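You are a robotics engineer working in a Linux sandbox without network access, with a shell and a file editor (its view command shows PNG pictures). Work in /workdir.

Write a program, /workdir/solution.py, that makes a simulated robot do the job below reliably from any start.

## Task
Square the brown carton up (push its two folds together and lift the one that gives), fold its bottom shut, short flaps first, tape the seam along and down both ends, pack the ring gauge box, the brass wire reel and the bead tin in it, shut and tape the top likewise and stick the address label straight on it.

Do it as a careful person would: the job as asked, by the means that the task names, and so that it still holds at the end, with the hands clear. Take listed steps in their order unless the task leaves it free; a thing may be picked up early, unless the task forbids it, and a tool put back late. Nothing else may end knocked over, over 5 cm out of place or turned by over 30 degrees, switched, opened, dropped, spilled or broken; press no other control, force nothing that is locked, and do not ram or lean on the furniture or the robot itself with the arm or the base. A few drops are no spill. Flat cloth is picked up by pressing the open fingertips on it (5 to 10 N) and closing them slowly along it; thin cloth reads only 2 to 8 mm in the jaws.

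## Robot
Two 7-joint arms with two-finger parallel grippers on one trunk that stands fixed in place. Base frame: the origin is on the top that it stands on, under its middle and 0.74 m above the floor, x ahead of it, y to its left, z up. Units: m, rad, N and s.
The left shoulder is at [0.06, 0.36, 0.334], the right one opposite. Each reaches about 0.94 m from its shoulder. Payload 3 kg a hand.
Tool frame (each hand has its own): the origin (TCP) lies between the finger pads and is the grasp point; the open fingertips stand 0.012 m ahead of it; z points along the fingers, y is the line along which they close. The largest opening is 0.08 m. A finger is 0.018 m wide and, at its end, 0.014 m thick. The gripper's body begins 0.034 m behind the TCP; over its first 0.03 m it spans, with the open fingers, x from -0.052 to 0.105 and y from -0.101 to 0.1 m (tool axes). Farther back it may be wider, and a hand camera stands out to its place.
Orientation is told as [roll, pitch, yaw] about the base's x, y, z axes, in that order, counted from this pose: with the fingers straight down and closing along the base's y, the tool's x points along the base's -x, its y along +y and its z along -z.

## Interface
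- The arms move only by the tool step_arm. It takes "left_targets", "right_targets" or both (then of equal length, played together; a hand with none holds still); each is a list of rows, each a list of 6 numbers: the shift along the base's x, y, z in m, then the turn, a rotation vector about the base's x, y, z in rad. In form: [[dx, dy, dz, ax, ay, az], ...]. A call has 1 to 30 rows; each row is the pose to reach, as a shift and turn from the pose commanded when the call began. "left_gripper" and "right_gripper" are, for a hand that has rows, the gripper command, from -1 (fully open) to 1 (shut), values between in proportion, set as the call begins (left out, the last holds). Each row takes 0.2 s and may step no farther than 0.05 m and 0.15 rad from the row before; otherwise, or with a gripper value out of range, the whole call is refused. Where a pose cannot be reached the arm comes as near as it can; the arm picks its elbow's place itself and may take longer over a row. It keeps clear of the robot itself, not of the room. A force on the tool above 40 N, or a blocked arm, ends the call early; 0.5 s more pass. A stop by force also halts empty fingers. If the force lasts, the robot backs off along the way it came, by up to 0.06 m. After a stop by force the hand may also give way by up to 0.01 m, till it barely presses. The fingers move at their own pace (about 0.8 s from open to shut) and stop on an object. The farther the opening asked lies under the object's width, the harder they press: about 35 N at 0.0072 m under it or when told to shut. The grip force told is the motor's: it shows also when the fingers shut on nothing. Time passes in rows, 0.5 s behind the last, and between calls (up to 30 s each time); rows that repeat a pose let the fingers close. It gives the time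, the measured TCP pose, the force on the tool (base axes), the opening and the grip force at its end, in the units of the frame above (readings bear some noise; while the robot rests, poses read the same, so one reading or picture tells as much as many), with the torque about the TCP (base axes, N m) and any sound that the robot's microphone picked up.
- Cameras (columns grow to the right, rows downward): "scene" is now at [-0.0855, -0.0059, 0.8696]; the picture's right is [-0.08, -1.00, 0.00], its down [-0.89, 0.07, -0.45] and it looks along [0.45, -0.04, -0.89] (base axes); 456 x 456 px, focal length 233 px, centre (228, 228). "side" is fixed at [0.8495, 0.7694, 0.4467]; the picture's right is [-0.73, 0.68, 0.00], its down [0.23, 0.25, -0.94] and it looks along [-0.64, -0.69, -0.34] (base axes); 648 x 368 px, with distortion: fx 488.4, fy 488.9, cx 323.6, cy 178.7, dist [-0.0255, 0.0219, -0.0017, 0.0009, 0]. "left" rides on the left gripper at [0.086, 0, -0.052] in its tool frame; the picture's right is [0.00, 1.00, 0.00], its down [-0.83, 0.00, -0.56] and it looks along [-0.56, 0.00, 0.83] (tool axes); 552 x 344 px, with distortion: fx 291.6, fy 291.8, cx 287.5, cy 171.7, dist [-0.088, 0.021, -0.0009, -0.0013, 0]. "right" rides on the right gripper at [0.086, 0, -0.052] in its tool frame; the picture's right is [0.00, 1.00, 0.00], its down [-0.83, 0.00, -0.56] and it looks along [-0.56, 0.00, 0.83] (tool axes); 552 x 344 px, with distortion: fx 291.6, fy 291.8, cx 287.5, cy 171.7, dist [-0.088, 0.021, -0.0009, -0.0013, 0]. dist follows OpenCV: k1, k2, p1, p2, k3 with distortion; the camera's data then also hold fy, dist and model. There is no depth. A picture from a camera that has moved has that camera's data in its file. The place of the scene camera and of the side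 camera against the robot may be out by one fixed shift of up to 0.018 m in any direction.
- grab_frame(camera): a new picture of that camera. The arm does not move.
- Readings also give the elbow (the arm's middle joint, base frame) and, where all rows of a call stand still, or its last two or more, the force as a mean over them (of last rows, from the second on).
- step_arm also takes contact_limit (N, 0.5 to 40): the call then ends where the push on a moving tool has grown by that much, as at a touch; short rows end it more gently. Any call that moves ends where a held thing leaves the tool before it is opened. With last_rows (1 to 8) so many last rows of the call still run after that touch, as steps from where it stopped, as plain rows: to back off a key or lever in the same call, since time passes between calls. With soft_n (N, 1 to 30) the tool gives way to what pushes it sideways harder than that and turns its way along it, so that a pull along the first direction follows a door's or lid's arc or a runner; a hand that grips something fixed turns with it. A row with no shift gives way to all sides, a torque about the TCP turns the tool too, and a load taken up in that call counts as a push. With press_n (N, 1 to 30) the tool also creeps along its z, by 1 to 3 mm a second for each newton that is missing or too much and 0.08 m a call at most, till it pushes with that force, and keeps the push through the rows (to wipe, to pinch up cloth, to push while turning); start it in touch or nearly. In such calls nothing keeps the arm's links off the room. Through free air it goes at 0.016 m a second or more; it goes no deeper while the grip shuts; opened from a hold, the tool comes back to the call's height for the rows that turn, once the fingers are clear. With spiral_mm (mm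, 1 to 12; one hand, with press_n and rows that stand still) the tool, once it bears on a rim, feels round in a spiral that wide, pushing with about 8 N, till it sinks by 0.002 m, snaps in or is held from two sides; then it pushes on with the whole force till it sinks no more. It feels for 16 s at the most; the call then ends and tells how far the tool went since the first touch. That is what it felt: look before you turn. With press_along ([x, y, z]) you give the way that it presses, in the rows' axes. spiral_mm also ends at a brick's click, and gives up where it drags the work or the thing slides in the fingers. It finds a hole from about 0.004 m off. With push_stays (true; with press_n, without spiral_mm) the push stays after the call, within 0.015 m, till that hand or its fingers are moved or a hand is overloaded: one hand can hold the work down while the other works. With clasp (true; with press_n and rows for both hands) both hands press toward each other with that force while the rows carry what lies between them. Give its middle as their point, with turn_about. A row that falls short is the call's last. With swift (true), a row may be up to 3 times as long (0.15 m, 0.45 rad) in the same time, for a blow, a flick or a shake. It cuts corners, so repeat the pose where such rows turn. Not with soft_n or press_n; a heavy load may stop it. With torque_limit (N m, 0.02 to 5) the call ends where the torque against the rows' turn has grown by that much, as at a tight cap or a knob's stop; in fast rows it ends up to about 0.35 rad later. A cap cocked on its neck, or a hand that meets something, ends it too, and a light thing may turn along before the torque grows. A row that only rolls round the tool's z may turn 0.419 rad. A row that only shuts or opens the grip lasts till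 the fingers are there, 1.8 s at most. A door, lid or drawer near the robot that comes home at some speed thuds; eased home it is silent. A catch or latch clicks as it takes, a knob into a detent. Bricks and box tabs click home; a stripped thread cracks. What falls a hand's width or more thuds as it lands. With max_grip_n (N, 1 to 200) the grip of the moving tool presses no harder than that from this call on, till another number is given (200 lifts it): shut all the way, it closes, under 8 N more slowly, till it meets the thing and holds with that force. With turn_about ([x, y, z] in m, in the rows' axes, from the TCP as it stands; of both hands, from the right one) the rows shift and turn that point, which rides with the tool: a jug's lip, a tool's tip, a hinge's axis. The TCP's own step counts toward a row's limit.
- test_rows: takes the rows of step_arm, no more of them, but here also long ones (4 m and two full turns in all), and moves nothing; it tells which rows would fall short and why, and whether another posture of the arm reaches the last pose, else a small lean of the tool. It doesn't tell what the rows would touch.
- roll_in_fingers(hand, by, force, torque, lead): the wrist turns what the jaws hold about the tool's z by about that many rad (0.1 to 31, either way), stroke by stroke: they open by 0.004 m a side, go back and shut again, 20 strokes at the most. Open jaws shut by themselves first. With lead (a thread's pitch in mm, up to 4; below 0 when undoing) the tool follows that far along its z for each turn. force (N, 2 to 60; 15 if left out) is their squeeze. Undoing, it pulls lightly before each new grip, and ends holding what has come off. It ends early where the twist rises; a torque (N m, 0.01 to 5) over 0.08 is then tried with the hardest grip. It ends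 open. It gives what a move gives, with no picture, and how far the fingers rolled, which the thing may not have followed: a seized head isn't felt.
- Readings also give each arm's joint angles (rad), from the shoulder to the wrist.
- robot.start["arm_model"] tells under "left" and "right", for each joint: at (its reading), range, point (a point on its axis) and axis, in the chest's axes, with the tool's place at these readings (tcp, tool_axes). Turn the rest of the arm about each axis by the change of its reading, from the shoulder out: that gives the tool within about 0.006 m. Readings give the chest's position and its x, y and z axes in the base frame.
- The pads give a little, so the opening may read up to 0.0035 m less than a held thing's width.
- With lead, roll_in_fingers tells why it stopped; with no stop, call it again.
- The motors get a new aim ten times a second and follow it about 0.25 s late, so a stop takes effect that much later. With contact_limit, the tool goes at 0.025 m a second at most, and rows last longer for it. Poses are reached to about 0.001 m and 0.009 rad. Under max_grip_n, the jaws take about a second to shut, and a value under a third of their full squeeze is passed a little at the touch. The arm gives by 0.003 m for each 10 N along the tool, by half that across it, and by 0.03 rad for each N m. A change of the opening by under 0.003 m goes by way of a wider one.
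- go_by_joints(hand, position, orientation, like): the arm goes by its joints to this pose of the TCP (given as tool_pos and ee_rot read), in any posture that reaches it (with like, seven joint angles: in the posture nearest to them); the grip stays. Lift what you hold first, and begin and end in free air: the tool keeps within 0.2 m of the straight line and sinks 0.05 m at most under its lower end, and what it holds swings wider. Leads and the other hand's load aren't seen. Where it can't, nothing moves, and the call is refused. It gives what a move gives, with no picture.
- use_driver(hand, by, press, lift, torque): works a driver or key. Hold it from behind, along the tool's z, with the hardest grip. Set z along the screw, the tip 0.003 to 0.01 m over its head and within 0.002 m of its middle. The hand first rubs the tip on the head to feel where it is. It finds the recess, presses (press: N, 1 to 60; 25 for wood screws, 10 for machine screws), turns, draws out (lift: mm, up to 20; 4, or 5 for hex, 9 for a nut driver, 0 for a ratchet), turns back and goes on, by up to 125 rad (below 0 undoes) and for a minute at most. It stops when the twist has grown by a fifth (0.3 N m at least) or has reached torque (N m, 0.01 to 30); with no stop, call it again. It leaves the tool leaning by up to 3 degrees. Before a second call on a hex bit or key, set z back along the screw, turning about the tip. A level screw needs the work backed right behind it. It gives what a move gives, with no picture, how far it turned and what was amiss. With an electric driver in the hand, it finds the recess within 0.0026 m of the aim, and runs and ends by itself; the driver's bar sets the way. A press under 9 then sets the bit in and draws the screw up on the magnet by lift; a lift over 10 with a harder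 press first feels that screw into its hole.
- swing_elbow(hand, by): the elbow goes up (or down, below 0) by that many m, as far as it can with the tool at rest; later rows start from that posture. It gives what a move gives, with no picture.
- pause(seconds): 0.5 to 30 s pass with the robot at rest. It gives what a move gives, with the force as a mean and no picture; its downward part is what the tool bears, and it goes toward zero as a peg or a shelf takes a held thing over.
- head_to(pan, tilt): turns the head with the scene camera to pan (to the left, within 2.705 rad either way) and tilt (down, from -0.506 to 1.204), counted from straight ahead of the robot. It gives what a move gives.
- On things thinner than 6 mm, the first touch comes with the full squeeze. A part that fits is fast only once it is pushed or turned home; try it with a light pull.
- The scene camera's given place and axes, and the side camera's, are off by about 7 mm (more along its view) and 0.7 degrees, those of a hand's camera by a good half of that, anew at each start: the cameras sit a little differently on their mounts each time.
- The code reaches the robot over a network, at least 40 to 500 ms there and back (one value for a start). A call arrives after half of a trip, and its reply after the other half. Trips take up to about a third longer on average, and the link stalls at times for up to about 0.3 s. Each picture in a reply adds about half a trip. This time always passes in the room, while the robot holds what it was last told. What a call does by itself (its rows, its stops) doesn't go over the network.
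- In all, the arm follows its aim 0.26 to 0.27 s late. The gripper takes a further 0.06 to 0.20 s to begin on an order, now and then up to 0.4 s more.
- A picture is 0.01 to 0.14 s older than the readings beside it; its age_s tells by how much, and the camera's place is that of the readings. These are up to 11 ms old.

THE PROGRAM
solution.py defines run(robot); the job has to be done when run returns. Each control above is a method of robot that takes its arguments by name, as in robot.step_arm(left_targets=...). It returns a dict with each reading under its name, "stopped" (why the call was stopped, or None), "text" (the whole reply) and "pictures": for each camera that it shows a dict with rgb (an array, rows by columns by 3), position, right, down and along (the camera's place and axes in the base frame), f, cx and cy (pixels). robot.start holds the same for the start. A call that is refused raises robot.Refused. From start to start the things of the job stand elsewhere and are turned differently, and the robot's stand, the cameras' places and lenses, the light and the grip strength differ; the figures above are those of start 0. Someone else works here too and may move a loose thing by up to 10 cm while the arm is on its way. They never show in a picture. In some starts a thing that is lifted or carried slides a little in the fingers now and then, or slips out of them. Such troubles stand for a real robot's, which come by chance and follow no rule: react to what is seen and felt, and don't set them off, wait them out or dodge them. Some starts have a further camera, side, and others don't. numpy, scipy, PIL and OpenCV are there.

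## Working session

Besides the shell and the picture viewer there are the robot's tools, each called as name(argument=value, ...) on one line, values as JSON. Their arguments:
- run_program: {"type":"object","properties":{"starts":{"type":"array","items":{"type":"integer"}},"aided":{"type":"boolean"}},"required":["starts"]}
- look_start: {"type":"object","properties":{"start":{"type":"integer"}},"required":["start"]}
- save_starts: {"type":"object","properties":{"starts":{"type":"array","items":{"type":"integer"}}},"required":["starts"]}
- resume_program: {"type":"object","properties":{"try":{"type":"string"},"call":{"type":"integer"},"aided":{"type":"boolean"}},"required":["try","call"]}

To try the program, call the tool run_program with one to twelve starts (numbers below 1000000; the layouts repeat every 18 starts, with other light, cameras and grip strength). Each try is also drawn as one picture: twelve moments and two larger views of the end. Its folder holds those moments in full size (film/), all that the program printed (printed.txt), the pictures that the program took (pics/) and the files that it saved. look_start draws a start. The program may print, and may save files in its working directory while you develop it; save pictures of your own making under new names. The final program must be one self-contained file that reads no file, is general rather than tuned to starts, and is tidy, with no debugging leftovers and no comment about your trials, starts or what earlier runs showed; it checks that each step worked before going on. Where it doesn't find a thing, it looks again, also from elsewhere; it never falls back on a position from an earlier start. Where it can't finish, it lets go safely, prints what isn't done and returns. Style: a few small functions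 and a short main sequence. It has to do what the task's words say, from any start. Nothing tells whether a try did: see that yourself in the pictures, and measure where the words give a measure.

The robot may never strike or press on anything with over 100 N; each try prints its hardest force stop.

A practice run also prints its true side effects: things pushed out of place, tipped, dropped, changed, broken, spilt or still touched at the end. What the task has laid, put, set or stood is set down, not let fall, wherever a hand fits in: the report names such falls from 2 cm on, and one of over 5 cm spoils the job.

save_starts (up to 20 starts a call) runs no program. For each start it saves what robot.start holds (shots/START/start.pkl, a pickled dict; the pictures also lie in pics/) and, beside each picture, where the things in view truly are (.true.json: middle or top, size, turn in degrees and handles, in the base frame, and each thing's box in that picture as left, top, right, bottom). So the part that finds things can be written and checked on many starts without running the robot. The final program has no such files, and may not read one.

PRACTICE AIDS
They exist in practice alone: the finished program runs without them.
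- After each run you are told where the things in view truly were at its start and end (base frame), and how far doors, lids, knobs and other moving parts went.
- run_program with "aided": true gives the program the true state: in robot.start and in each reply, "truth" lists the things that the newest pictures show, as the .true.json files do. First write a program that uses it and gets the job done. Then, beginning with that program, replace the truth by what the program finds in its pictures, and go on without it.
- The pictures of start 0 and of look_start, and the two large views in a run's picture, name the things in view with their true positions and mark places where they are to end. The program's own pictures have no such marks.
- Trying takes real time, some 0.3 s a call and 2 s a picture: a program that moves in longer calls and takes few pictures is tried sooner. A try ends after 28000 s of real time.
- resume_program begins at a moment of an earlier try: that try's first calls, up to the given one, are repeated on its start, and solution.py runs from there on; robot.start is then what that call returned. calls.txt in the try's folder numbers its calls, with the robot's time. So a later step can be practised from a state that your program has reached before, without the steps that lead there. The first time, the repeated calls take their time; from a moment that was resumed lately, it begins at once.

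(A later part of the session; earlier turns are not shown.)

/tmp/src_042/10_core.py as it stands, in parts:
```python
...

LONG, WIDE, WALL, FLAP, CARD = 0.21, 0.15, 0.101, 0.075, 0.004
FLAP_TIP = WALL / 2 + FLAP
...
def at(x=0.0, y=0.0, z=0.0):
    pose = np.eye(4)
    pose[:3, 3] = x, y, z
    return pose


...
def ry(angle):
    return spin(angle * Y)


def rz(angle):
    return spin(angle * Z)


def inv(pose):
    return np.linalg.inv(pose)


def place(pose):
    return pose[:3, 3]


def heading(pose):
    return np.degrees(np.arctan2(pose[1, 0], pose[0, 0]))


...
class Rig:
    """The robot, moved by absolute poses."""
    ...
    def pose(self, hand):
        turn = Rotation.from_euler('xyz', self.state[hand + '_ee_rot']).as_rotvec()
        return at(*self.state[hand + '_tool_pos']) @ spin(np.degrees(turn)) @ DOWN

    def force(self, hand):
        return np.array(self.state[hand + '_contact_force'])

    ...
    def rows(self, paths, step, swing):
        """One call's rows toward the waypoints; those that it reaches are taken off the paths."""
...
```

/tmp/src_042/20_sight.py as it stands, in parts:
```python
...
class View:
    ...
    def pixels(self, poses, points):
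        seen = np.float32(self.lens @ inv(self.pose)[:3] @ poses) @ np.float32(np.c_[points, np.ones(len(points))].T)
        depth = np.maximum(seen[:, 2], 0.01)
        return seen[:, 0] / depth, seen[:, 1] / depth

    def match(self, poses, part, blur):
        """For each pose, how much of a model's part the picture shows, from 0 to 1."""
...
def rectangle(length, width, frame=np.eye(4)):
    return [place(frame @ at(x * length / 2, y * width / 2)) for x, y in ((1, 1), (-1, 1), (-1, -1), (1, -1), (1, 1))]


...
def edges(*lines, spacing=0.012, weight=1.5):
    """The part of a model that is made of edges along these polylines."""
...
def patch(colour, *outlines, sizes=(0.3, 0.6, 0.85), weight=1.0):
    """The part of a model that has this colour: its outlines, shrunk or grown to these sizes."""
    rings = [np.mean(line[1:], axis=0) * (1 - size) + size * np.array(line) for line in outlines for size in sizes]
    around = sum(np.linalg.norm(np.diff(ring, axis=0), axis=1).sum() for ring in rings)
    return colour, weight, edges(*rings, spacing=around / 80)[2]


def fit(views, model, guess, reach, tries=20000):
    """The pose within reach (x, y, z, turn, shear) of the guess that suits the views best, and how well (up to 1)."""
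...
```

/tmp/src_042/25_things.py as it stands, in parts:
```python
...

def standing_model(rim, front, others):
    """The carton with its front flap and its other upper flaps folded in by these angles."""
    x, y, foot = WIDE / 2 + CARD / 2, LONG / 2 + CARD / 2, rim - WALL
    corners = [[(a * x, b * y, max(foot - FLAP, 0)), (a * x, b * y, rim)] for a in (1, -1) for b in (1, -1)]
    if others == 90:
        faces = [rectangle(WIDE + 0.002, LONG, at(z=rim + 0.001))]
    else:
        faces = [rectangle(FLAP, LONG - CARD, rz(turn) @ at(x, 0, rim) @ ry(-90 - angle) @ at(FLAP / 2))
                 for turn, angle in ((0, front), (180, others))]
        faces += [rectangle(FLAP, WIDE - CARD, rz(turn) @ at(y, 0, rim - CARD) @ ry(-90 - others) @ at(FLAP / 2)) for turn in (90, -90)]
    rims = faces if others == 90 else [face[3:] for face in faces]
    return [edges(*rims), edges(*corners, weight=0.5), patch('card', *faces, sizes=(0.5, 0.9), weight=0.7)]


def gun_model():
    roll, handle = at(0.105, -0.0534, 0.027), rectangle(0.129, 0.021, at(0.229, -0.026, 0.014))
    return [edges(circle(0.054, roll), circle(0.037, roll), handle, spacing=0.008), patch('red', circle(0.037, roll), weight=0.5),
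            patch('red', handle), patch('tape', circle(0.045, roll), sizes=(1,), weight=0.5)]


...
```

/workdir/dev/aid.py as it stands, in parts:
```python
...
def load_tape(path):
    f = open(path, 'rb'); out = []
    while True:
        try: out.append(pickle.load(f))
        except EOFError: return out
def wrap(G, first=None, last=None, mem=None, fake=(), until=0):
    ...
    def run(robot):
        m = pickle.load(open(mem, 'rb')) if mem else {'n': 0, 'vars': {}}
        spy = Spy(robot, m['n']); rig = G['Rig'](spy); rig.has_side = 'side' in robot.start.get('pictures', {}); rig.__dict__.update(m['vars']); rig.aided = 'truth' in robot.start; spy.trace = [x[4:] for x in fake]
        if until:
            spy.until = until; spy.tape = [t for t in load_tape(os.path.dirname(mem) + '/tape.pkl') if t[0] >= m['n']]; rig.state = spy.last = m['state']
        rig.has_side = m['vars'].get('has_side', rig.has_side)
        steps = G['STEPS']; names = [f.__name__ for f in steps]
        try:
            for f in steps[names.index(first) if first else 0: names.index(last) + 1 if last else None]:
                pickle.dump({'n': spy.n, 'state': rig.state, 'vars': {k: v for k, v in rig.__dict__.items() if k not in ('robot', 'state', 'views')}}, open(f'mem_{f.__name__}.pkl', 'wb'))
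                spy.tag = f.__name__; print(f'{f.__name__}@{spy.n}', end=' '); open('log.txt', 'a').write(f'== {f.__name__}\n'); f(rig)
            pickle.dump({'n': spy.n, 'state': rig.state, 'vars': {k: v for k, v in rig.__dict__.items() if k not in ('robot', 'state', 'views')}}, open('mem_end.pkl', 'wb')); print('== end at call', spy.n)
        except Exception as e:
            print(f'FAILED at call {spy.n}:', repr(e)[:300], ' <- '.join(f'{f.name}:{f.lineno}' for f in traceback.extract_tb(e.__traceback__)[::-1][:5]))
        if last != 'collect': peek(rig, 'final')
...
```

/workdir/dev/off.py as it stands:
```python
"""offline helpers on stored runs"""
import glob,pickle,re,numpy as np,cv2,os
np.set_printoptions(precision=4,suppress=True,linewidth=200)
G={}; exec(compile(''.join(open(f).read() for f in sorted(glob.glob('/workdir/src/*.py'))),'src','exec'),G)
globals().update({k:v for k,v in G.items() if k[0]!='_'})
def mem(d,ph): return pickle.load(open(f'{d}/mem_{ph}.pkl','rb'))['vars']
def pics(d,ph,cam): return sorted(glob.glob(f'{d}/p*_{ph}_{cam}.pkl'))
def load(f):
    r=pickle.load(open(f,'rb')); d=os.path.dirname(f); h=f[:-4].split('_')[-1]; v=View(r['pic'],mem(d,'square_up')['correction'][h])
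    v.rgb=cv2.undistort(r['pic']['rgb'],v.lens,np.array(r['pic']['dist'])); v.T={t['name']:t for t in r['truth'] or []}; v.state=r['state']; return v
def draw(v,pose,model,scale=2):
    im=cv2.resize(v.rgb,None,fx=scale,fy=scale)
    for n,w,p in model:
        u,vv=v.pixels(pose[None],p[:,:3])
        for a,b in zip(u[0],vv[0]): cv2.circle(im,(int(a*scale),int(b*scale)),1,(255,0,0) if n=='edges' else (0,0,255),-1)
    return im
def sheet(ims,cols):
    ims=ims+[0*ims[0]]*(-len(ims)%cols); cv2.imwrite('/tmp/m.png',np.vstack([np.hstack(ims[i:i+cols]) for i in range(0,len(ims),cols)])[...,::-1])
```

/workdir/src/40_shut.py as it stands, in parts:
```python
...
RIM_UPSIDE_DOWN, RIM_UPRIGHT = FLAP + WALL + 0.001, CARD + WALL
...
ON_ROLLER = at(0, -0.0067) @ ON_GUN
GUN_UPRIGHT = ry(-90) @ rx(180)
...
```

```bash
cd /workdir; python - <<'E'
p='/workdir/src/25_things.py'; s=open(p).read()
a=s.index('def standing_model'); b=s.index('def gun_model')
s=s[:a]+'''def standing_model(rim, front, back, short, taped=False):
    """The carton with its upper flaps (front, back, both short ones) folded in by these angles."""
    x, y = WIDE / 2 + CARD / 2, LONG / 2 + CARD / 2
    corners = edges(*[[(a * x, b * y, 0), (a * x, b * y, rim)] for a in (1, -1) for b in (1, -1)], weight=0.5)
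    faces = [rectangle(FLAP, LONG - CARD, rz(turn) @ at(x, 0, rim) @ ry(-90 - angle) @ at(FLAP / 2))
             for turn, angle in ((0, front), (180, back))]
    if front == back == 90:
        top, strip = at(z=rim + 0.001), TAPE * taped
        seam = [[place(top @ at(a * strip / 2, b * LONG / 2)) for b in (1, -1)] for a in (1, -1)]
        beside = [rectangle(0.045, LONG, top @ at(side * 0.051)) for side in (1, -1)]
        return [edges(rectangle(WIDE + 0.002, LONG, top)), edges(*seam, weight=1), corners, patch('card', *beside, weight=0.7)]
    if short < 80:
        faces += [rectangle(FLAP, WIDE - CARD, rz(turn) @ at(y, 0, rim - CARD) @ ry(-90 - short) @ at(FLAP / 2)) for turn in (90, -90)]
    return [edges(*[face[3:] for face in faces]), corners, patch('card', *faces, sizes=(0.5, 0.9), weight=0.7)]


'''+s[b:]
open(p,'w').write(s)
p='/workdir/src/10_core.py'; s=open(p).read()
s=s.replace("LONG, WIDE, WALL, FLAP, CARD = 0.21, 0.15, 0.101, 0.075, 0.004","LONG, WIDE, WALL, FLAP, CARD, TAPE = 0.21, 0.15, 0.101, 0.075, 0.004, 0.048")
open(p,'w').write(s)
E
cd dev; python - <<'E'
from off import *
def redness(v,pose,pts):
    u,w=v.pixels(pose[None],np.array(pts)); t=cv2.remap(v.tone,u,w,cv2.INTER_LINEAR)[0]; return np.median(t[:,0]+t[:,1])
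for d in sorted(glob.glob('../runs/04[12]_*')):
  for ph,rim in (('turn_over',RIM_UPSIDE_DOWN),('stick_label',RIM_UPRIGHT)):
    if not pics(d,ph,'left'): continue
    V=[load(pics(d,ph,c)[0]) for c in ('left','right')]; t=V[0].T.get('brown carton inside') or V[1].T['brown carton inside']
    out=[]
    for st in ((90,90,90,True),(90,90,90,False),(47,47,85),(47,0,85)):
        P,sc=fit(V,standing_model(rim,*st),mem(d,ph)['box'],(.12,.12,0,35,8),6000); out.append(round(float(sc),2))
        if len(out)==1: B=P
    r=[]
    for v,s in zip(V,(1,-1)):
        for zone in ([(s*(LONG/2+CARD),rim-z) for z in np.linspace(.012,.045,8)],[(s*y,rim) for y in np.linspace(.05,.095,8)],[(s*y,rim) for y in np.linspace(0,.05,8)]):
            f=lambda xs:redness(v,B,[(x,y,z) for x in xs for y,z in zone]); r.append(round(float(f((-.01,0,.01))-f((-.05,-.04,.04,.05))),2))
    print(d[8:],ph[:4],out,(B[:2,3]-t['top'][:2]).round(4),r)
E
```

```text
041_start36 turn [0.36, 0.35, 0.46, 0.3] [-0.0007  0.0026] [0.05, -0.01, -0.0, 0.02, -0.01, -0.01]
041_start42 turn [0.22, 0.2, 0.23, 0.24] [0.0613 0.0592] [0.01, 0.07, -0.08, 0.05, -0.03, -0.05]
041_start47 turn [0.58, 0.41, 0.39, 0.32] [-0.0001  0.0048] [0.41, 0.23, 0.32, 0.31, 0.5, 0.68]
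041_start52 turn [0.52, 0.37, 0.34, 0.26] [-0.0006  0.0058] [0.42, 0.49, 0.57, 0.36, 0.6, 0.7]
042_start54 turn [0.52, 0.39, 0.37, 0.3] [-0.0013 -0.0001] [0.39, 0.51, 0.58, 0.36, 0.61, 0.7]
042_start54 stic [0.61, 0.41, 0.39, 0.37] [-0.0007 -0.0001] [0.45, 0.45, 0.55, 0.36, 0.6, 0.68]
042_start55 turn [0.58, 0.42, 0.44, 0.36] [-0.0021  0.0054] [0.39, 0.5, 0.58, 0.37, 0.53, 0.66]
042_start55 stic [0.61, 0.41, 0.42, 0.4] [-0.0018  0.0027] [0.42, 0.45, 0.56, 0.36, 0.55, 0.66]
042_start56 turn [0.61, 0.43, 0.41, 0.37] [-0.001   0.0034] [0.41, 0.49, 0.56, 0.04, 0.63, 0.71]
042_start56 stic [0.64, 0.4, 0.4, 0.39] [-0.0001  0.0031] [0.45, 0.44, 0.52, 0.14, 0.6, 0.69]
042_start60 turn [0.56, 0.42, 0.4, 0.33] [-0.0018  0.0001] [0.4, 0.28, 0.39, -0.0, 0.6, 0.73]
042_start60 stic [0.61, 0.43, 0.41, 0.4] [-0.0005  0.0023] [0.42, 0.29, 0.42, 0.38, 0.61, 0.71]
042_start65 turn [0.51, 0.44, 0.63, 0.4] [0.0014 0.0003] [0.02, -0.02, -0.02, -0.01, -0.01, -0.0]
042_start66 turn [0.54, 0.41, 0.38, 0.28] [-0.0005  0.0043] [0.02, 0.49, 0.56, 0.34, 0.63, 0.7]
042_start66 stic [0.61, 0.37, 0.36, 0.31] [-0.0002  0.001 ] [0.37, 0.42, 0.55, 0.36, 0.56, 0.68]
042_start67 turn [0.63, 0.4, 0.4, 0.3] [0.0012 0.003 ] [0.44, 0.43, 0.52, 0.03, 0.41, 0.58]
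```

```bash
cd /workdir/dev; python - <<'E'
from off import *
ims=[]
for d,ph in (('042_start56','turn_over'),('042_start56','stick_label'),('042_start60','turn_over'),('042_start67','turn_over')):
    d='../runs/'+d
    v=load(pics(d,ph,'right')[0]); ims.append(cv2.resize(v.rgb[50:250,110:310],None,fx=2,fy=2,interpolation=cv2.INTER_CUBIC))
sheet(ims,4)
E
cd ../runs; for d in 042_start56 042_start60 042_start67 042_start55; do echo $d; awk '/^-- hold_back/{q=1} /\] tape_seam/{q=0} q' $d/log.txt | grep ' L p' | sed -E 's/ o=.*\] / /' | sed -n '4,8p;13,17p'; done
```

```text
042_start56
[89] st15 L p=[0.2579 -0.0993 0.3201] F=[0.4 -1.6 -3.6] T=[-0.3 0.0 0.0]  heard: rip
[90] st12 L p=[0.2536 -0.1159 0.3073] F=[-0.8 0.4 -3.9] T=[-0.3 0.1 -0.0]  
[91] st19 L p=[0.2586 -0.097 0.2456] F=[-1.6 -4.0 -3.3] T=[-0.8 0.2 0.0]  
[92] st23 L p=[0.2697 -0.0385 0.2974] F=[-2.5 -7.0 3.5] T=[-0.4 0.2 0.1]  
[93] st4 L p=[0.2636 -0.0688 0.2941] F=[0.2 0.1 -4.6] T=[-0.2 0.1 -0.0]  
[244] st15 L p=[0.2614 -0.0988 0.2481] F=[0.4 0.4 -1.4] T=[0.0 0.0 0.0]  heard: rip
[245] st12 L p=[0.2577 -0.1154 0.2349] F=[-0.2 -0.7 -4.3] T=[-0.3 0.0 -0.0]  
[246] st19 L p=[0.2613 -0.0988 0.174] F=[-0.4 -3.6 -3.4] T=[-0.7 0.2 0.1]  heard: rip
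[247] st23 L p=[0.2737 -0.0405 0.2244] F=[-1.0 -6.3 0.2] T=[-0.5 0.2 0.1]  heard: snap rip
[248] st4 L p=[0.2673 -0.0687 0.2208] F=[0.4 -0.7 -4.6] T=[-0.2 0.0 0.0]  
042_start60
[89] st15 L p=[0.2594 -0.0968 0.3218] F=[-0.1 -0.3 -3.1] T=[-0.2 0.0 0.0]  heard: rip
[90] st12 L p=[0.2561 -0.1147 0.3058] F=[0.5 0.7 -4.0] T=[-0.2 0.1 -0.0]  
[91] st19 L p=[0.2592 -0.0964 0.2468] F=[-1.0 -3.7 -3.3] T=[-0.7 0.2 0.0]  
[92] st23 L p=[0.2709 -0.0391 0.2969] F=[-1.5 -7.5 3.0] T=[-0.5 0.1 -0.0]  
[93] st3 L p=[0.2666 -0.0665 0.2935] F=[0.3 0.4 -4.0] T=[-0.2 0.0 -0.0]  
[244] st15 L p=[0.2597 -0.0962 0.2468] F=[-0.3 -0.6 -2.5] T=[-0.2 0.0 0.0]  heard: rip
[245] st13 L p=[0.2576 -0.1127 0.235] F=[-0.1 -0.5 -4.6] T=[-0.2 0.0 0.0]  
[246] st19 L p=[0.2597 -0.0965 0.1738] F=[-1.1 -3.7 -4.1] T=[-0.8 0.1 0.0]  heard: rip rip snap rip
[247] st23 L p=[0.2726 -0.0369 0.2248] F=[-1.8 -4.4 -0.2] T=[-0.4 0.2 0.1]  heard: snap
[248] st4 L p=[0.2661 -0.0655 0.2212] F=[-0.4 0.0 -3.7] T=[-0.2 0.1 -0.0]  
042_start67
[95] st15 L p=[0.1767 -0.1152 0.3236] F=[-0.5 -0.6 -1.8] T=[0.0 -0.1 0.0]  heard: rip
[96] st12 L p=[0.1735 -0.1321 0.3077] F=[0.2 0.2 -4.2] T=[-0.3 0.1 -0.0]  
[97] st19 L p=[0.1772 -0.1162 0.2464] F=[-1.2 -4.1 -2.8] T=[-0.7 0.2 0.0]  
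[98] st23 L p=[0.1895 -0.0612 0.2968] F=[-1.8 -6.7 1.7] T=[-0.4 0.1 0.0]  
[99] st2 L p=[0.1865 -0.073 0.2927] F=[0.0 1.0 -4.0] T=[-0.2 0.0 0.0]  
042_start55
[90] st15 L p=[0.2566 -0.1006 0.3221] F=[0.3 -0.7 -3.4] T=[-0.2 0.0 -0.0]  
[91] st12 L p=[0.2542 -0.1175 0.3063] F=[-0.6 -0.1 -4.1] T=[-0.2 0.0 0.0]  
[92] st19 L p=[0.2558 -0.1037 0.2464] F=[-2.3 -6.4 -3.1] T=[-1.1 0.2 -0.1]  heard: rip rip
[93] st23 L p=[0.269 -0.0448 0.2962] F=[-2.6 -7.5 2.9] T=[-0.5 0.1 0.0]  heard: snap
[94] st3 L p=[0.2634 -0.0706 0.2934] F=[-0.2 -0.1 -4.6] T=[-0.2 0.0 0.0]  
[246] st15 L p=[0.2625 -0.0974 0.2485] F=[0.2 -0.3 -1.2] T=[0.0 0.0 0.0]  heard: rip
[247] st12 L p=[0.2592 -0.1135 0.2357] F=[-0.9 -1.0 -3.7] T=[-0.3 0.1 0.0]  
[248] st19 L p=[0.261 -0.1025 0.1749] F=[-0.7 -7.2 -3.8] T=[-1.1 0.2 0.0]  heard: rip rip snap rip
[249] st23 L p=[0.2744 -0.0433 0.2236] F=[-1.5 -5.7 1.3] T=[-0.5 0.3 0.1]  heard: snap
[250] st3 L p=[0.2671 -0.0686 0.2213] F=[0.7 0.6 -4.4] T=[-0.2 0.0 0.0]  
```

View /tmp/m.png

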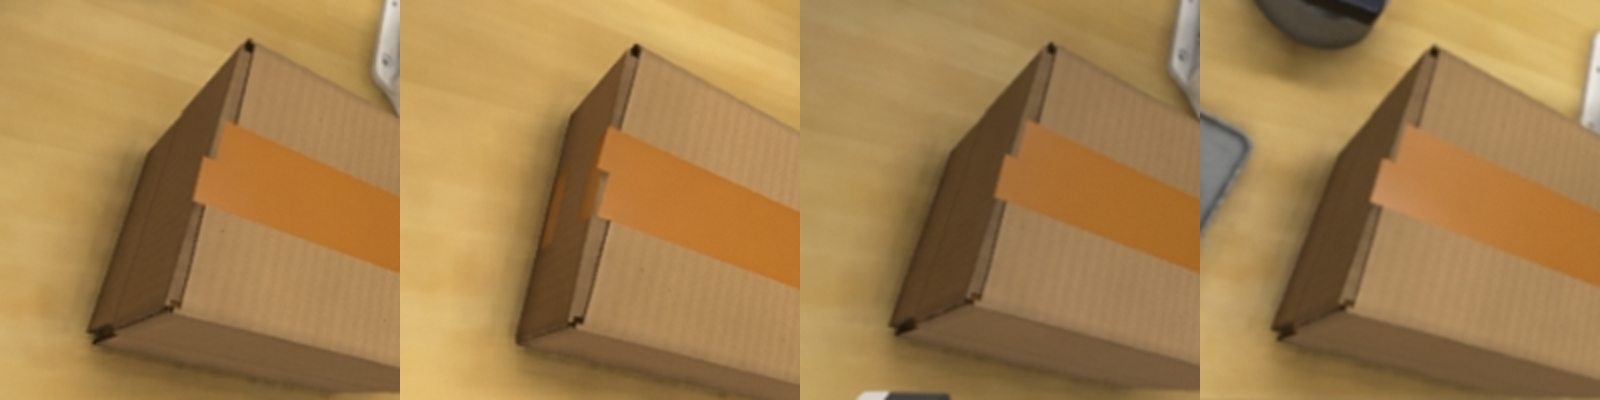

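```bash
cd /workdir/dev; cat > stroke.py <<'E'
from off import *; import aid,sys
for d in sys.argv[1:]:
    d=glob.glob(f'../runs/{d}')[0]; t={n+1:r for n,nm,r in aid.load_tape(d+'/tape.pkl')}; L=open(d+'/log.txt').read().split('\n'); on=False; rows=[]
    for l in L:
        if l.startswith('-- tape_seam'): on=True; rows=[]
        m=re.match(r'\[(\d+)\] st(\d+) L',l)
        if on and m: rows.append((int(m[1]),m[2]))
        if on and '] tape_seam' in l:
            on=False; c=eval(l[l.rindex('(['):]); box=at(*c[0][:2])@rz(c[1]-90); print(d[8:],'true',c)
            for n,k in rows[2:-1]:
                r=t[n]; rig=Rig.__new__(Rig); rig.state=r; P=inv(box)@rig.pose('left')@inv(ON_ROLLER); R=P@inv(GUN_UPRIGHT); F=box[:3,:3].T@rig.force('left')+[0,0,4]
                print(f" {n} r{k} x{P[0,3]*1e3:.0f} y{P[1,3]*1e3:.0f} z{(P[2,3]-c[0][2]-.009)*1e3:.0f} lean{np.degrees(np.arctan2(R[2,1],R[1,1])):.0f} Fy{F[1]:.1f} Fz{F[2]:.1f} o{r['left_opening']*1e3:.1f} {r.get('heard','')}".replace(', ','+').replace("'",""),end=';')
            print()
E
python stroke.py 042_start54 042_start56 042_start60 042_start55
```

```text
042_start54 true ([0.3, 0.137, 0.171], 81.0)
 76 r18 x15 y120 z-62 lean-36 Fy1.7 Fz0.1 o21.8 ; 77 r17 x12 y118 z-8 lean-34 Fy7.1 Fz-0.9 o22.1 rip+rip; 78 r13 x13 y105 z12 lean-36 Fy-0.1 Fz0.4 o21.6 ; 79 r6 x12 y102 z8 lean-37 Fy0.4 Fz5.3 o21.6 rip; 80 r30 x9 y48 z-5 lean-20 Fy1.6 Fz12.6 o23.9 rip+rip+rip+rip; 81 r7 x10 y43 z-2 lean-16 Fy1.4 Fz11.2 o23.8 rip; 86 r30 x6 y-5 z6 lean7 Fy-0.1 Fz11.1 o22.6 rip+rip; 87 r16 x6 y-28 z7 lean20 Fy0.1 Fz3.9 o21.8 rip; 88 r30 x3 y-80 z8 lean43 Fy-0.4 Fz3.3 o21.8 rip+rip+rip; 89 r15 x0 y-109 z6 lean54 Fy0.4 Fz-0.4 o21.8 rip; 90 r12 x0 y-123 z-5 lean56 Fy-0.5 Fz0.6 o21.8 ; 91 r19 x0 y-112 z-71 lean53 Fy-6.9 Fz0.6 o21.9 rip+rip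; 92 r23 x-0 y-133 z-66 lean24 Fy-6.6 Fz5.8 o22.0 ; 93 r3 x-2 y-159 z-68 lean25 Fy-0.6 Fz-0.2 o22.0 ;
042_start54 true ([0.311, 0.136, 0.008], 80.0)
 231 r18 x4 y123 z28 lean-36 Fy-0.2 Fz0.6 o21.9 rip; 232 r17 x3 y121 z84 lean-35 Fy5.5 Fz-0.5 o22.2 snap+rip+rip; 233 r13 x1 y105 z104 lean-36 Fy-0.1 Fz-0.5 o22.0 ; 234 r6 x2 y106 z98 lean-37 Fy0.8 Fz4.0 o22.0 rip; 235 r30 x0 y45 z85 lean-20 Fy1.6 Fz12.8 o23.9 rip+rip+rip+rip; 236 r7 x0 y40 z88 lean-16 Fy1.3 Fz10.2 o23.7 ; 241 r30 x-2 y-7 z96 lean8 Fy0.4 Fz11.1 o22.6 rip+rip; 242 r16 x-1 y-30 z97 lean20 Fy0.0 Fz7.3 o21.9 rip; 243 r30 x-3 y-79 z98 lean43 Fy0.0 Fz3.4 o21.9 rip+rip+rip; 244 r15 x-6 y-105 z97 lean55 Fy-0.8 Fz1.2 o21.9 rip; 245 r12 x-6 y-122 z86 lean55 Fy0.5 Fz-1.0 o21.9 ; 246 r19 x-5 y-113 z19 lean53 Fy-5.6 Fz0.4 o22.0 rip+rip+snap+rip; 247 r23 x-5 y-134 z24 lean24 Fy-6.6 Fz3.6 o21.9 snap; 248 r4 x-7 y-163 z21 lean24 Fy0.2 Fz0.1 o21.8 ;
042_start56 true ([0.298, 0.137, 0.171], 81.0)
 76 r18 x17 y122 z-62 lean-36 Fy1.6 Fz-0.3 o21.8 ; 77 r17 x14 y115 z-5 lean-35 Fy5.5 Fz-1.0 o23.0 rip+rip; 78 r14 x15 y107 z12 lean-36 Fy0.6 Fz-0.4 o21.7 ; 79 r6 x16 y104 z11 lean-37 Fy1.8 Fz5.9 o21.7 rip; 80 r30 x11 y48 z-13 lean-19 Fy0.2 Fz8.7 o26.3 rip+rip+rip+rip+rip; 81 r9 x10 y41 z-7 lean-17 Fy0.8 Fz9.1 o25.5 rip; 86 r30 x8 y-10 z-7 lean7 Fy2.5 Fz15.7 o30.0 rip+rip+rip+rip+rip; 87 r15 x9 y-33 z8 lean19 Fy1.7 Fz15.0 o29.0 rip; 88 r30 x5 y-77 z8 lean44 Fy-0.3 Fz3.9 o22.4 rip+rip; 89 r15 x5 y-108 z5 lean54 Fy-1.5 Fz0.4 o22.4 rip; 90 r12 x3 y-122 z-5 lean55 Fy0.3 Fz0.1 o22.4 ; 91 r19 x3 y-106 z-70 lean54 Fy-4.2 Fz0.7 o23.1 ; 92 r23 x2 y-131 z-65 lean24 Fy-7.3 Fz7.5 o23.2 ; 93 r4 x1 y-161 z-68 lean25 Fy0.1 Fz-0.6 o22.8 ;
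042_start56 true ([0.311, 0.135, 0.008], 80.0)
 231 r18 x3 y124 z28 lean-36 Fy1.3 Fz-0.8 o21.8 rip; 232 r17 x3 y116 z84 lean-35 Fy5.2 Fz-0.2 o23.0 snap+rip+rip; 233 r14 x3 y107 z104 lean-36 Fy-0.9 Fz-0.3 o22.0 ; 234 r6 x3 y105 z101 lean-37 Fy1.1 Fz5.8 o22.0 rip; 235 r30 x2 y49 z76 lean-19 Fy1.0 Fz9.5 o26.5 rip+rip+rip+rip; 236 r9 x0 y41 z83 lean-17 Fy1.5 Fz8.7 o25.3 rip; 241 r30 x-2 y-9 z84 lean6 Fy1.6 Fz16.2 o29.8 rip+rip+rip+rip; 242 r15 x-2 y-32 z98 lean19 Fy-0.3 Fz18.8 o28.7 rip; 243 r30 x-2 y-76 z98 lean44 Fy-0.7 Fz5.5 o22.0 rip+rip; 244 r15 x-3 y-105 z98 lean55 Fy0.5 Fz2.6 o22.0 rip; 245 r12 x-5 y-121 z86 lean55 Fy-0.7 Fz-0.3 o22.0 ; 246 r19 x-4 y-108 z21 lean54 Fy-3.6 Fz0.6 o23.0 rip; 247 r23 x-5 y-133 z24 lean24 Fy-6.4 Fz4.2 o23.5 snap+rip; 248 r4 x-6 y-159 z22 lean25 Fy-0.6 Fz-0.6 o22.4 ;
042_start60 true ([0.304, 0.137, 0.171], 80.0)
 76 r18 x7 y123 z-62 lean-36 Fy1.0 Fz-0.4 o22.0 ; 77 r17 x6 y117 z-7 lean-35 Fy4.8 Fz0.3 o22.8 rip+rip; 78 r14 x8 y108 z13 lean-36 Fy-0.1 Fz-0.5 o22.0 ; 79 r6 x6 y105 z10 lean-37 Fy3.4 Fz6.0 o22.0 rip; 80 r30 x4 y50 z-13 lean-19 Fy1.2 Fz9.6 o26.2 rip+rip+rip+rip; 81 r9 x5 y42 z-7 lean-17 Fy1.4 Fz9.1 o25.3 rip; 86 r30 x3 y-5 z0 lean7 Fy0.7 Fz13.2 o27.2 rip+rip+rip; 87 r16 x3 y-30 z10 lean20 Fy-1.2 Fz10.7 o25.4 rip; 88 r30 x2 y-78 z9 lean43 Fy-0.7 Fz3.9 o21.9 rip+rip+rip; 89 r15 x0 y-105 z8 lean55 Fy-0.3 Fz0.9 o21.9 rip; 90 r12 x0 y-122 z-7 lean55 Fy0.8 Fz0.0 o22.2 ; 91 r19 x1 y-108 z-70 lean53 Fy-3.8 Fz0.7 o22.8 ; 92 r23 x-1 y-132 z-66 lean24 Fy-7.6 Fz7.0 o23.0 ; 93 r3 x-1 y-158 z-69 lean25 Fy0.4 Fz0.0 o21.9 ;
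042_start60 true ([0.31, 0.136, 0.008], 81.0)
 231 r19 x7 y124 z31 lean-36 Fy0.3 Fz-0.7 o21.6 rip; 232 r17 x2 y118 z83 lean-35 Fy4.4 Fz0.7 o22.5 snap+rip+rip; 233 r14 x4 y108 z104 lean-36 Fy0.5 Fz-0.3 o22.1 ; 234 r6 x3 y107 z99 lean-37 Fy0.4 Fz3.7 o22.0 ; 235 r30 x2 y49 z76 lean-19 Fy1.1 Fz10.1 o26.2 rip+rip+rip+rip+rip; 236 r9 x1 y43 z82 lean-16 Fy1.1 Fz9.8 o25.3 ; 241 r30 x-2 y-6 z89 lean7 Fy1.9 Fz15.4 o26.9 rip+rip+rip+rip; 242 r16 x-2 y-29 z96 lean20 Fy-1.1 Fz0.9 o22.7 rip+rip; 243 r30 x-6 y-76 z97 lean43 Fy0.6 Fz2.9 o22.0 rip+rip+rip; 244 r15 x-5 y-104 z96 lean55 Fy-0.6 Fz1.5 o22.0 rip; 245 r13 x-7 y-119 z86 lean55 Fy-0.5 Fz-0.6 o22.1 ; 246 r19 x-7 y-107 z21 lean54 Fy-3.8 Fz-0.1 o23.2 rip+rip+snap+rip; 247 r23 x-8 y-130 z25 lean24 Fy-4.6 Fz3.8 o23.2 snap; 248 r4 x-9 y-157 z22 lean25 Fy-0.1 Fz0.3 o22.2 ;
042_start55 true ([0.303, 0.134, 0.171], 80.0)
 77 r17 x5 y122 z-61 lean-36 Fy0.0 Fz-0.3 o21.9 ; 78 r17 x7 y120 z-8 lean-34 Fy6.9 Fz-0.6 o21.7 rip+rip; 79 r13 x6 y106 z12 lean-36 Fy0.2 Fz-0.1 o21.9 ; 80 r6 x6 y105 z9 lean-37 Fy-0.1 Fz5.2 o21.9 rip; 81 r30 x4 y46 z-0 lean-20 Fy1.7 Fz14.3 o23.5 rip+rip+rip+rip; 82 r6 x3 y43 z1 lean-16 Fy0.8 Fz11.2 o23.2 rip; 87 r30 x3 y-3 z8 lean8 Fy1.0 Fz11.3 o22.2 rip+rip; 88 r16 x2 y-27 z8 lean20 Fy0.9 Fz7.4 o22.2 rip; 89 r30 x1 y-79 z9 lean43 Fy-0.6 Fz3.6 o22.2 rip+rip+rip; 90 r15 x-1 y-106 z9 lean55 Fy-0.6 Fz0.6 o22.2 ; 91 r12 x-1 y-121 z-6 lean55 Fy-0.2 Fz-0.1 o22.2 ; 92 r19 x-1 y-114 z-72 lean53 Fy-6.7 Fz0.9 o22.1 rip+rip; 93 r23 x-1 y-135 z-67 lean24 Fy-7.8 Fz6.9 o22.1 snap; 94 r3 x-3 y-160 z-69 lean25 Fy-0.1 Fz-0.6 o22.1 ;
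042_start55 true ([0.312, 0.136, 0.008], 81.0)
 233 r18 x7 y123 z28 lean-36 Fy1.5 Fz-0.4 o22.0 rip; 234 r17 x3 y122 z81 lean-34 Fy7.8 Fz-0.5 o22.2 snap+rip+rip; 235 r13 x3 y107 z104 lean-36 Fy-0.2 Fz-0.3 o22.0 ; 236 r6 x5 y105 z99 lean-37 Fy0.2 Fz2.8 o22.0 rip; 237 r30 x0 y46 z89 lean-20 Fy1.8 Fz14.6 o23.3 rip+rip+rip+rip; 238 r6 x0 y40 z91 lean-17 Fy1.6 Fz11.8 o22.9 rip; 243 r30 x-1 y-3 z97 lean8 Fy0.5 Fz9.8 o22.0 rip+rip; 244 r16 x-2 y-31 z98 lean20 Fy-0.2 Fz4.6 o22.0 rip; 245 r30 x-5 y-79 z98 lean43 Fy0.3 Fz2.4 o22.0 rip+rip+rip; 246 r15 x-6 y-104 z99 lean55 Fy-0.3 Fz2.8 o22.0 rip; 247 r12 x-7 y-120 z86 lean55 Fy-1.1 Fz0.3 o22.0 ; 248 r19 x-7 y-115 z19 lean53 Fy-7.2 Fz0.2 o22.1 rip+rip+snap+rip; 249 r23 x-8 y-136 z24 lean24 Fy-5.9 Fz5.3 o22.1 snap; 250 r3 x-9 y-160 z22 lean25 Fy0.7 Fz-0.4 o22.1 ;
```

```bash
cd /workdir/dev; python - <<'E'
import aid
t={n+1:r for n,nm,r in aid.load_tape('../runs/042_start55/tape.pkl')}
for n in (78,80,81,82,87,88,89,90,92):
    r=t[n]; print(n,round(r['time']-t[n-1].get('time',0),1),[l for l in r['text'].split('\n') if not l.startswith(('right','chest','left_tool','left_ee','left_joint','left_elbow','left joints','truth','time','left_opening','left_torque'))])
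E
```

```text
78 3.9 ['left_contact_force: [2.7, 6.5, -4.6]', 'left_grasp_force: 39.8', 'heard: rip, rip']
80 1.8 ['left_contact_force: [0.7, -0.2, 1.2]', 'left_mean force: [0.02, 0.14, -0.74]', 'left_grasp_force: 39.9', 'heard: rip']
81 6.6 ['left_contact_force: [0.7, 1.6, 10.3]', 'left_still pressing with: 10', 'left_grasp_force: 39.5', 'heard: rip, rip, rip, rip']
82 1.8 ['left_contact_force: [0.2, 0.8, 7.2]', 'left_still pressing with: 10', 'left_grasp_force: 39.8', 'heard: rip']
87 6.6 ['left_contact_force: [-0.1, 1.0, 7.3]', 'left_grasp_force: 39.8', 'heard: rip, rip']
88 3.8 ['left_contact_force: [1.2, 0.7, 3.4]', 'left_grasp_force: 39.6', 'heard: rip']
89 6.6 ['left_contact_force: [-0.5, -0.5, -0.4]', 'left_grasp_force: 39.5', 'heard: rip, rip, rip']
90 3.6 ['left_contact_force: [0.3, -0.7, -3.4]', 'left_grasp_force: 40.1']
92 4.4 ['left_contact_force: [-2.3, -6.4, -3.1]', 'left_grasp_force: 39.4', 'heard: rip, rip']
```

```bash
cd /workdir/dev; python - <<'E'
from off import *
import time
for d in sorted(glob.glob('../runs/043_*')):
    v=load(pics(d,'shut_bottom','left')[-1]); t=v.T.get('brown carton inside'); t0=time.time()
    for st in ((90,90,90),(90,47,85),(47,47,85)):
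        P,sc=fit([v],standing_model(RIM_UPSIDE_DOWN,*st),mem(d,'shut_bottom')['box'],(.06,.05,0,15,8),4000); print(d[8:],st,round(float(sc),2),P[:2,3],round(heading(P@rz(90)),1),t and (t['top'],t['yaw']),round(time.time()-t0,1))
E
```

```text
043_start52 (90, 90, 90) 0.55 [0.2802 0.1407] 80.2 ([0.278, 0.133, 0.171], 80.0) 0.1
043_start52 (90, 47, 85) 0.39 [0.2788 0.1445] 80.2 ([0.278, 0.133, 0.171], 80.0) 0.2
043_start52 (47, 47, 85) 0.32 [0.2734 0.15  ] 77.6 ([0.278, 0.133, 0.171], 80.0) 0.2
043_start65 (90, 90, 90) 0.51 [0.2776 0.13  ] 80.1 ([0.277, 0.129, 0.171], 80.0) 0.1
043_start65 (90, 47, 85) 0.36 [0.2765 0.1371] 80.0 ([0.277, 0.129, 0.171], 80.0) 0.2
043_start65 (47, 47, 85) 0.34 [0.2747 0.1452] 79.5 ([0.277, 0.129, 0.171], 80.0) 0.2
043_start66 (90, 90, 90) 0.46 [0.2736 0.1464] 82.3 ([0.273, 0.142, 0.171], 81.0) 0.1
043_start66 (90, 47, 85) 0.4 [0.2717 0.1424] 81.0 ([0.273, 0.142, 0.171], 81.0) 0.2
043_start66 (47, 47, 85) 0.35 [0.2702 0.1526] 80.3 ([0.273, 0.142, 0.171], 81.0) 0.2
```

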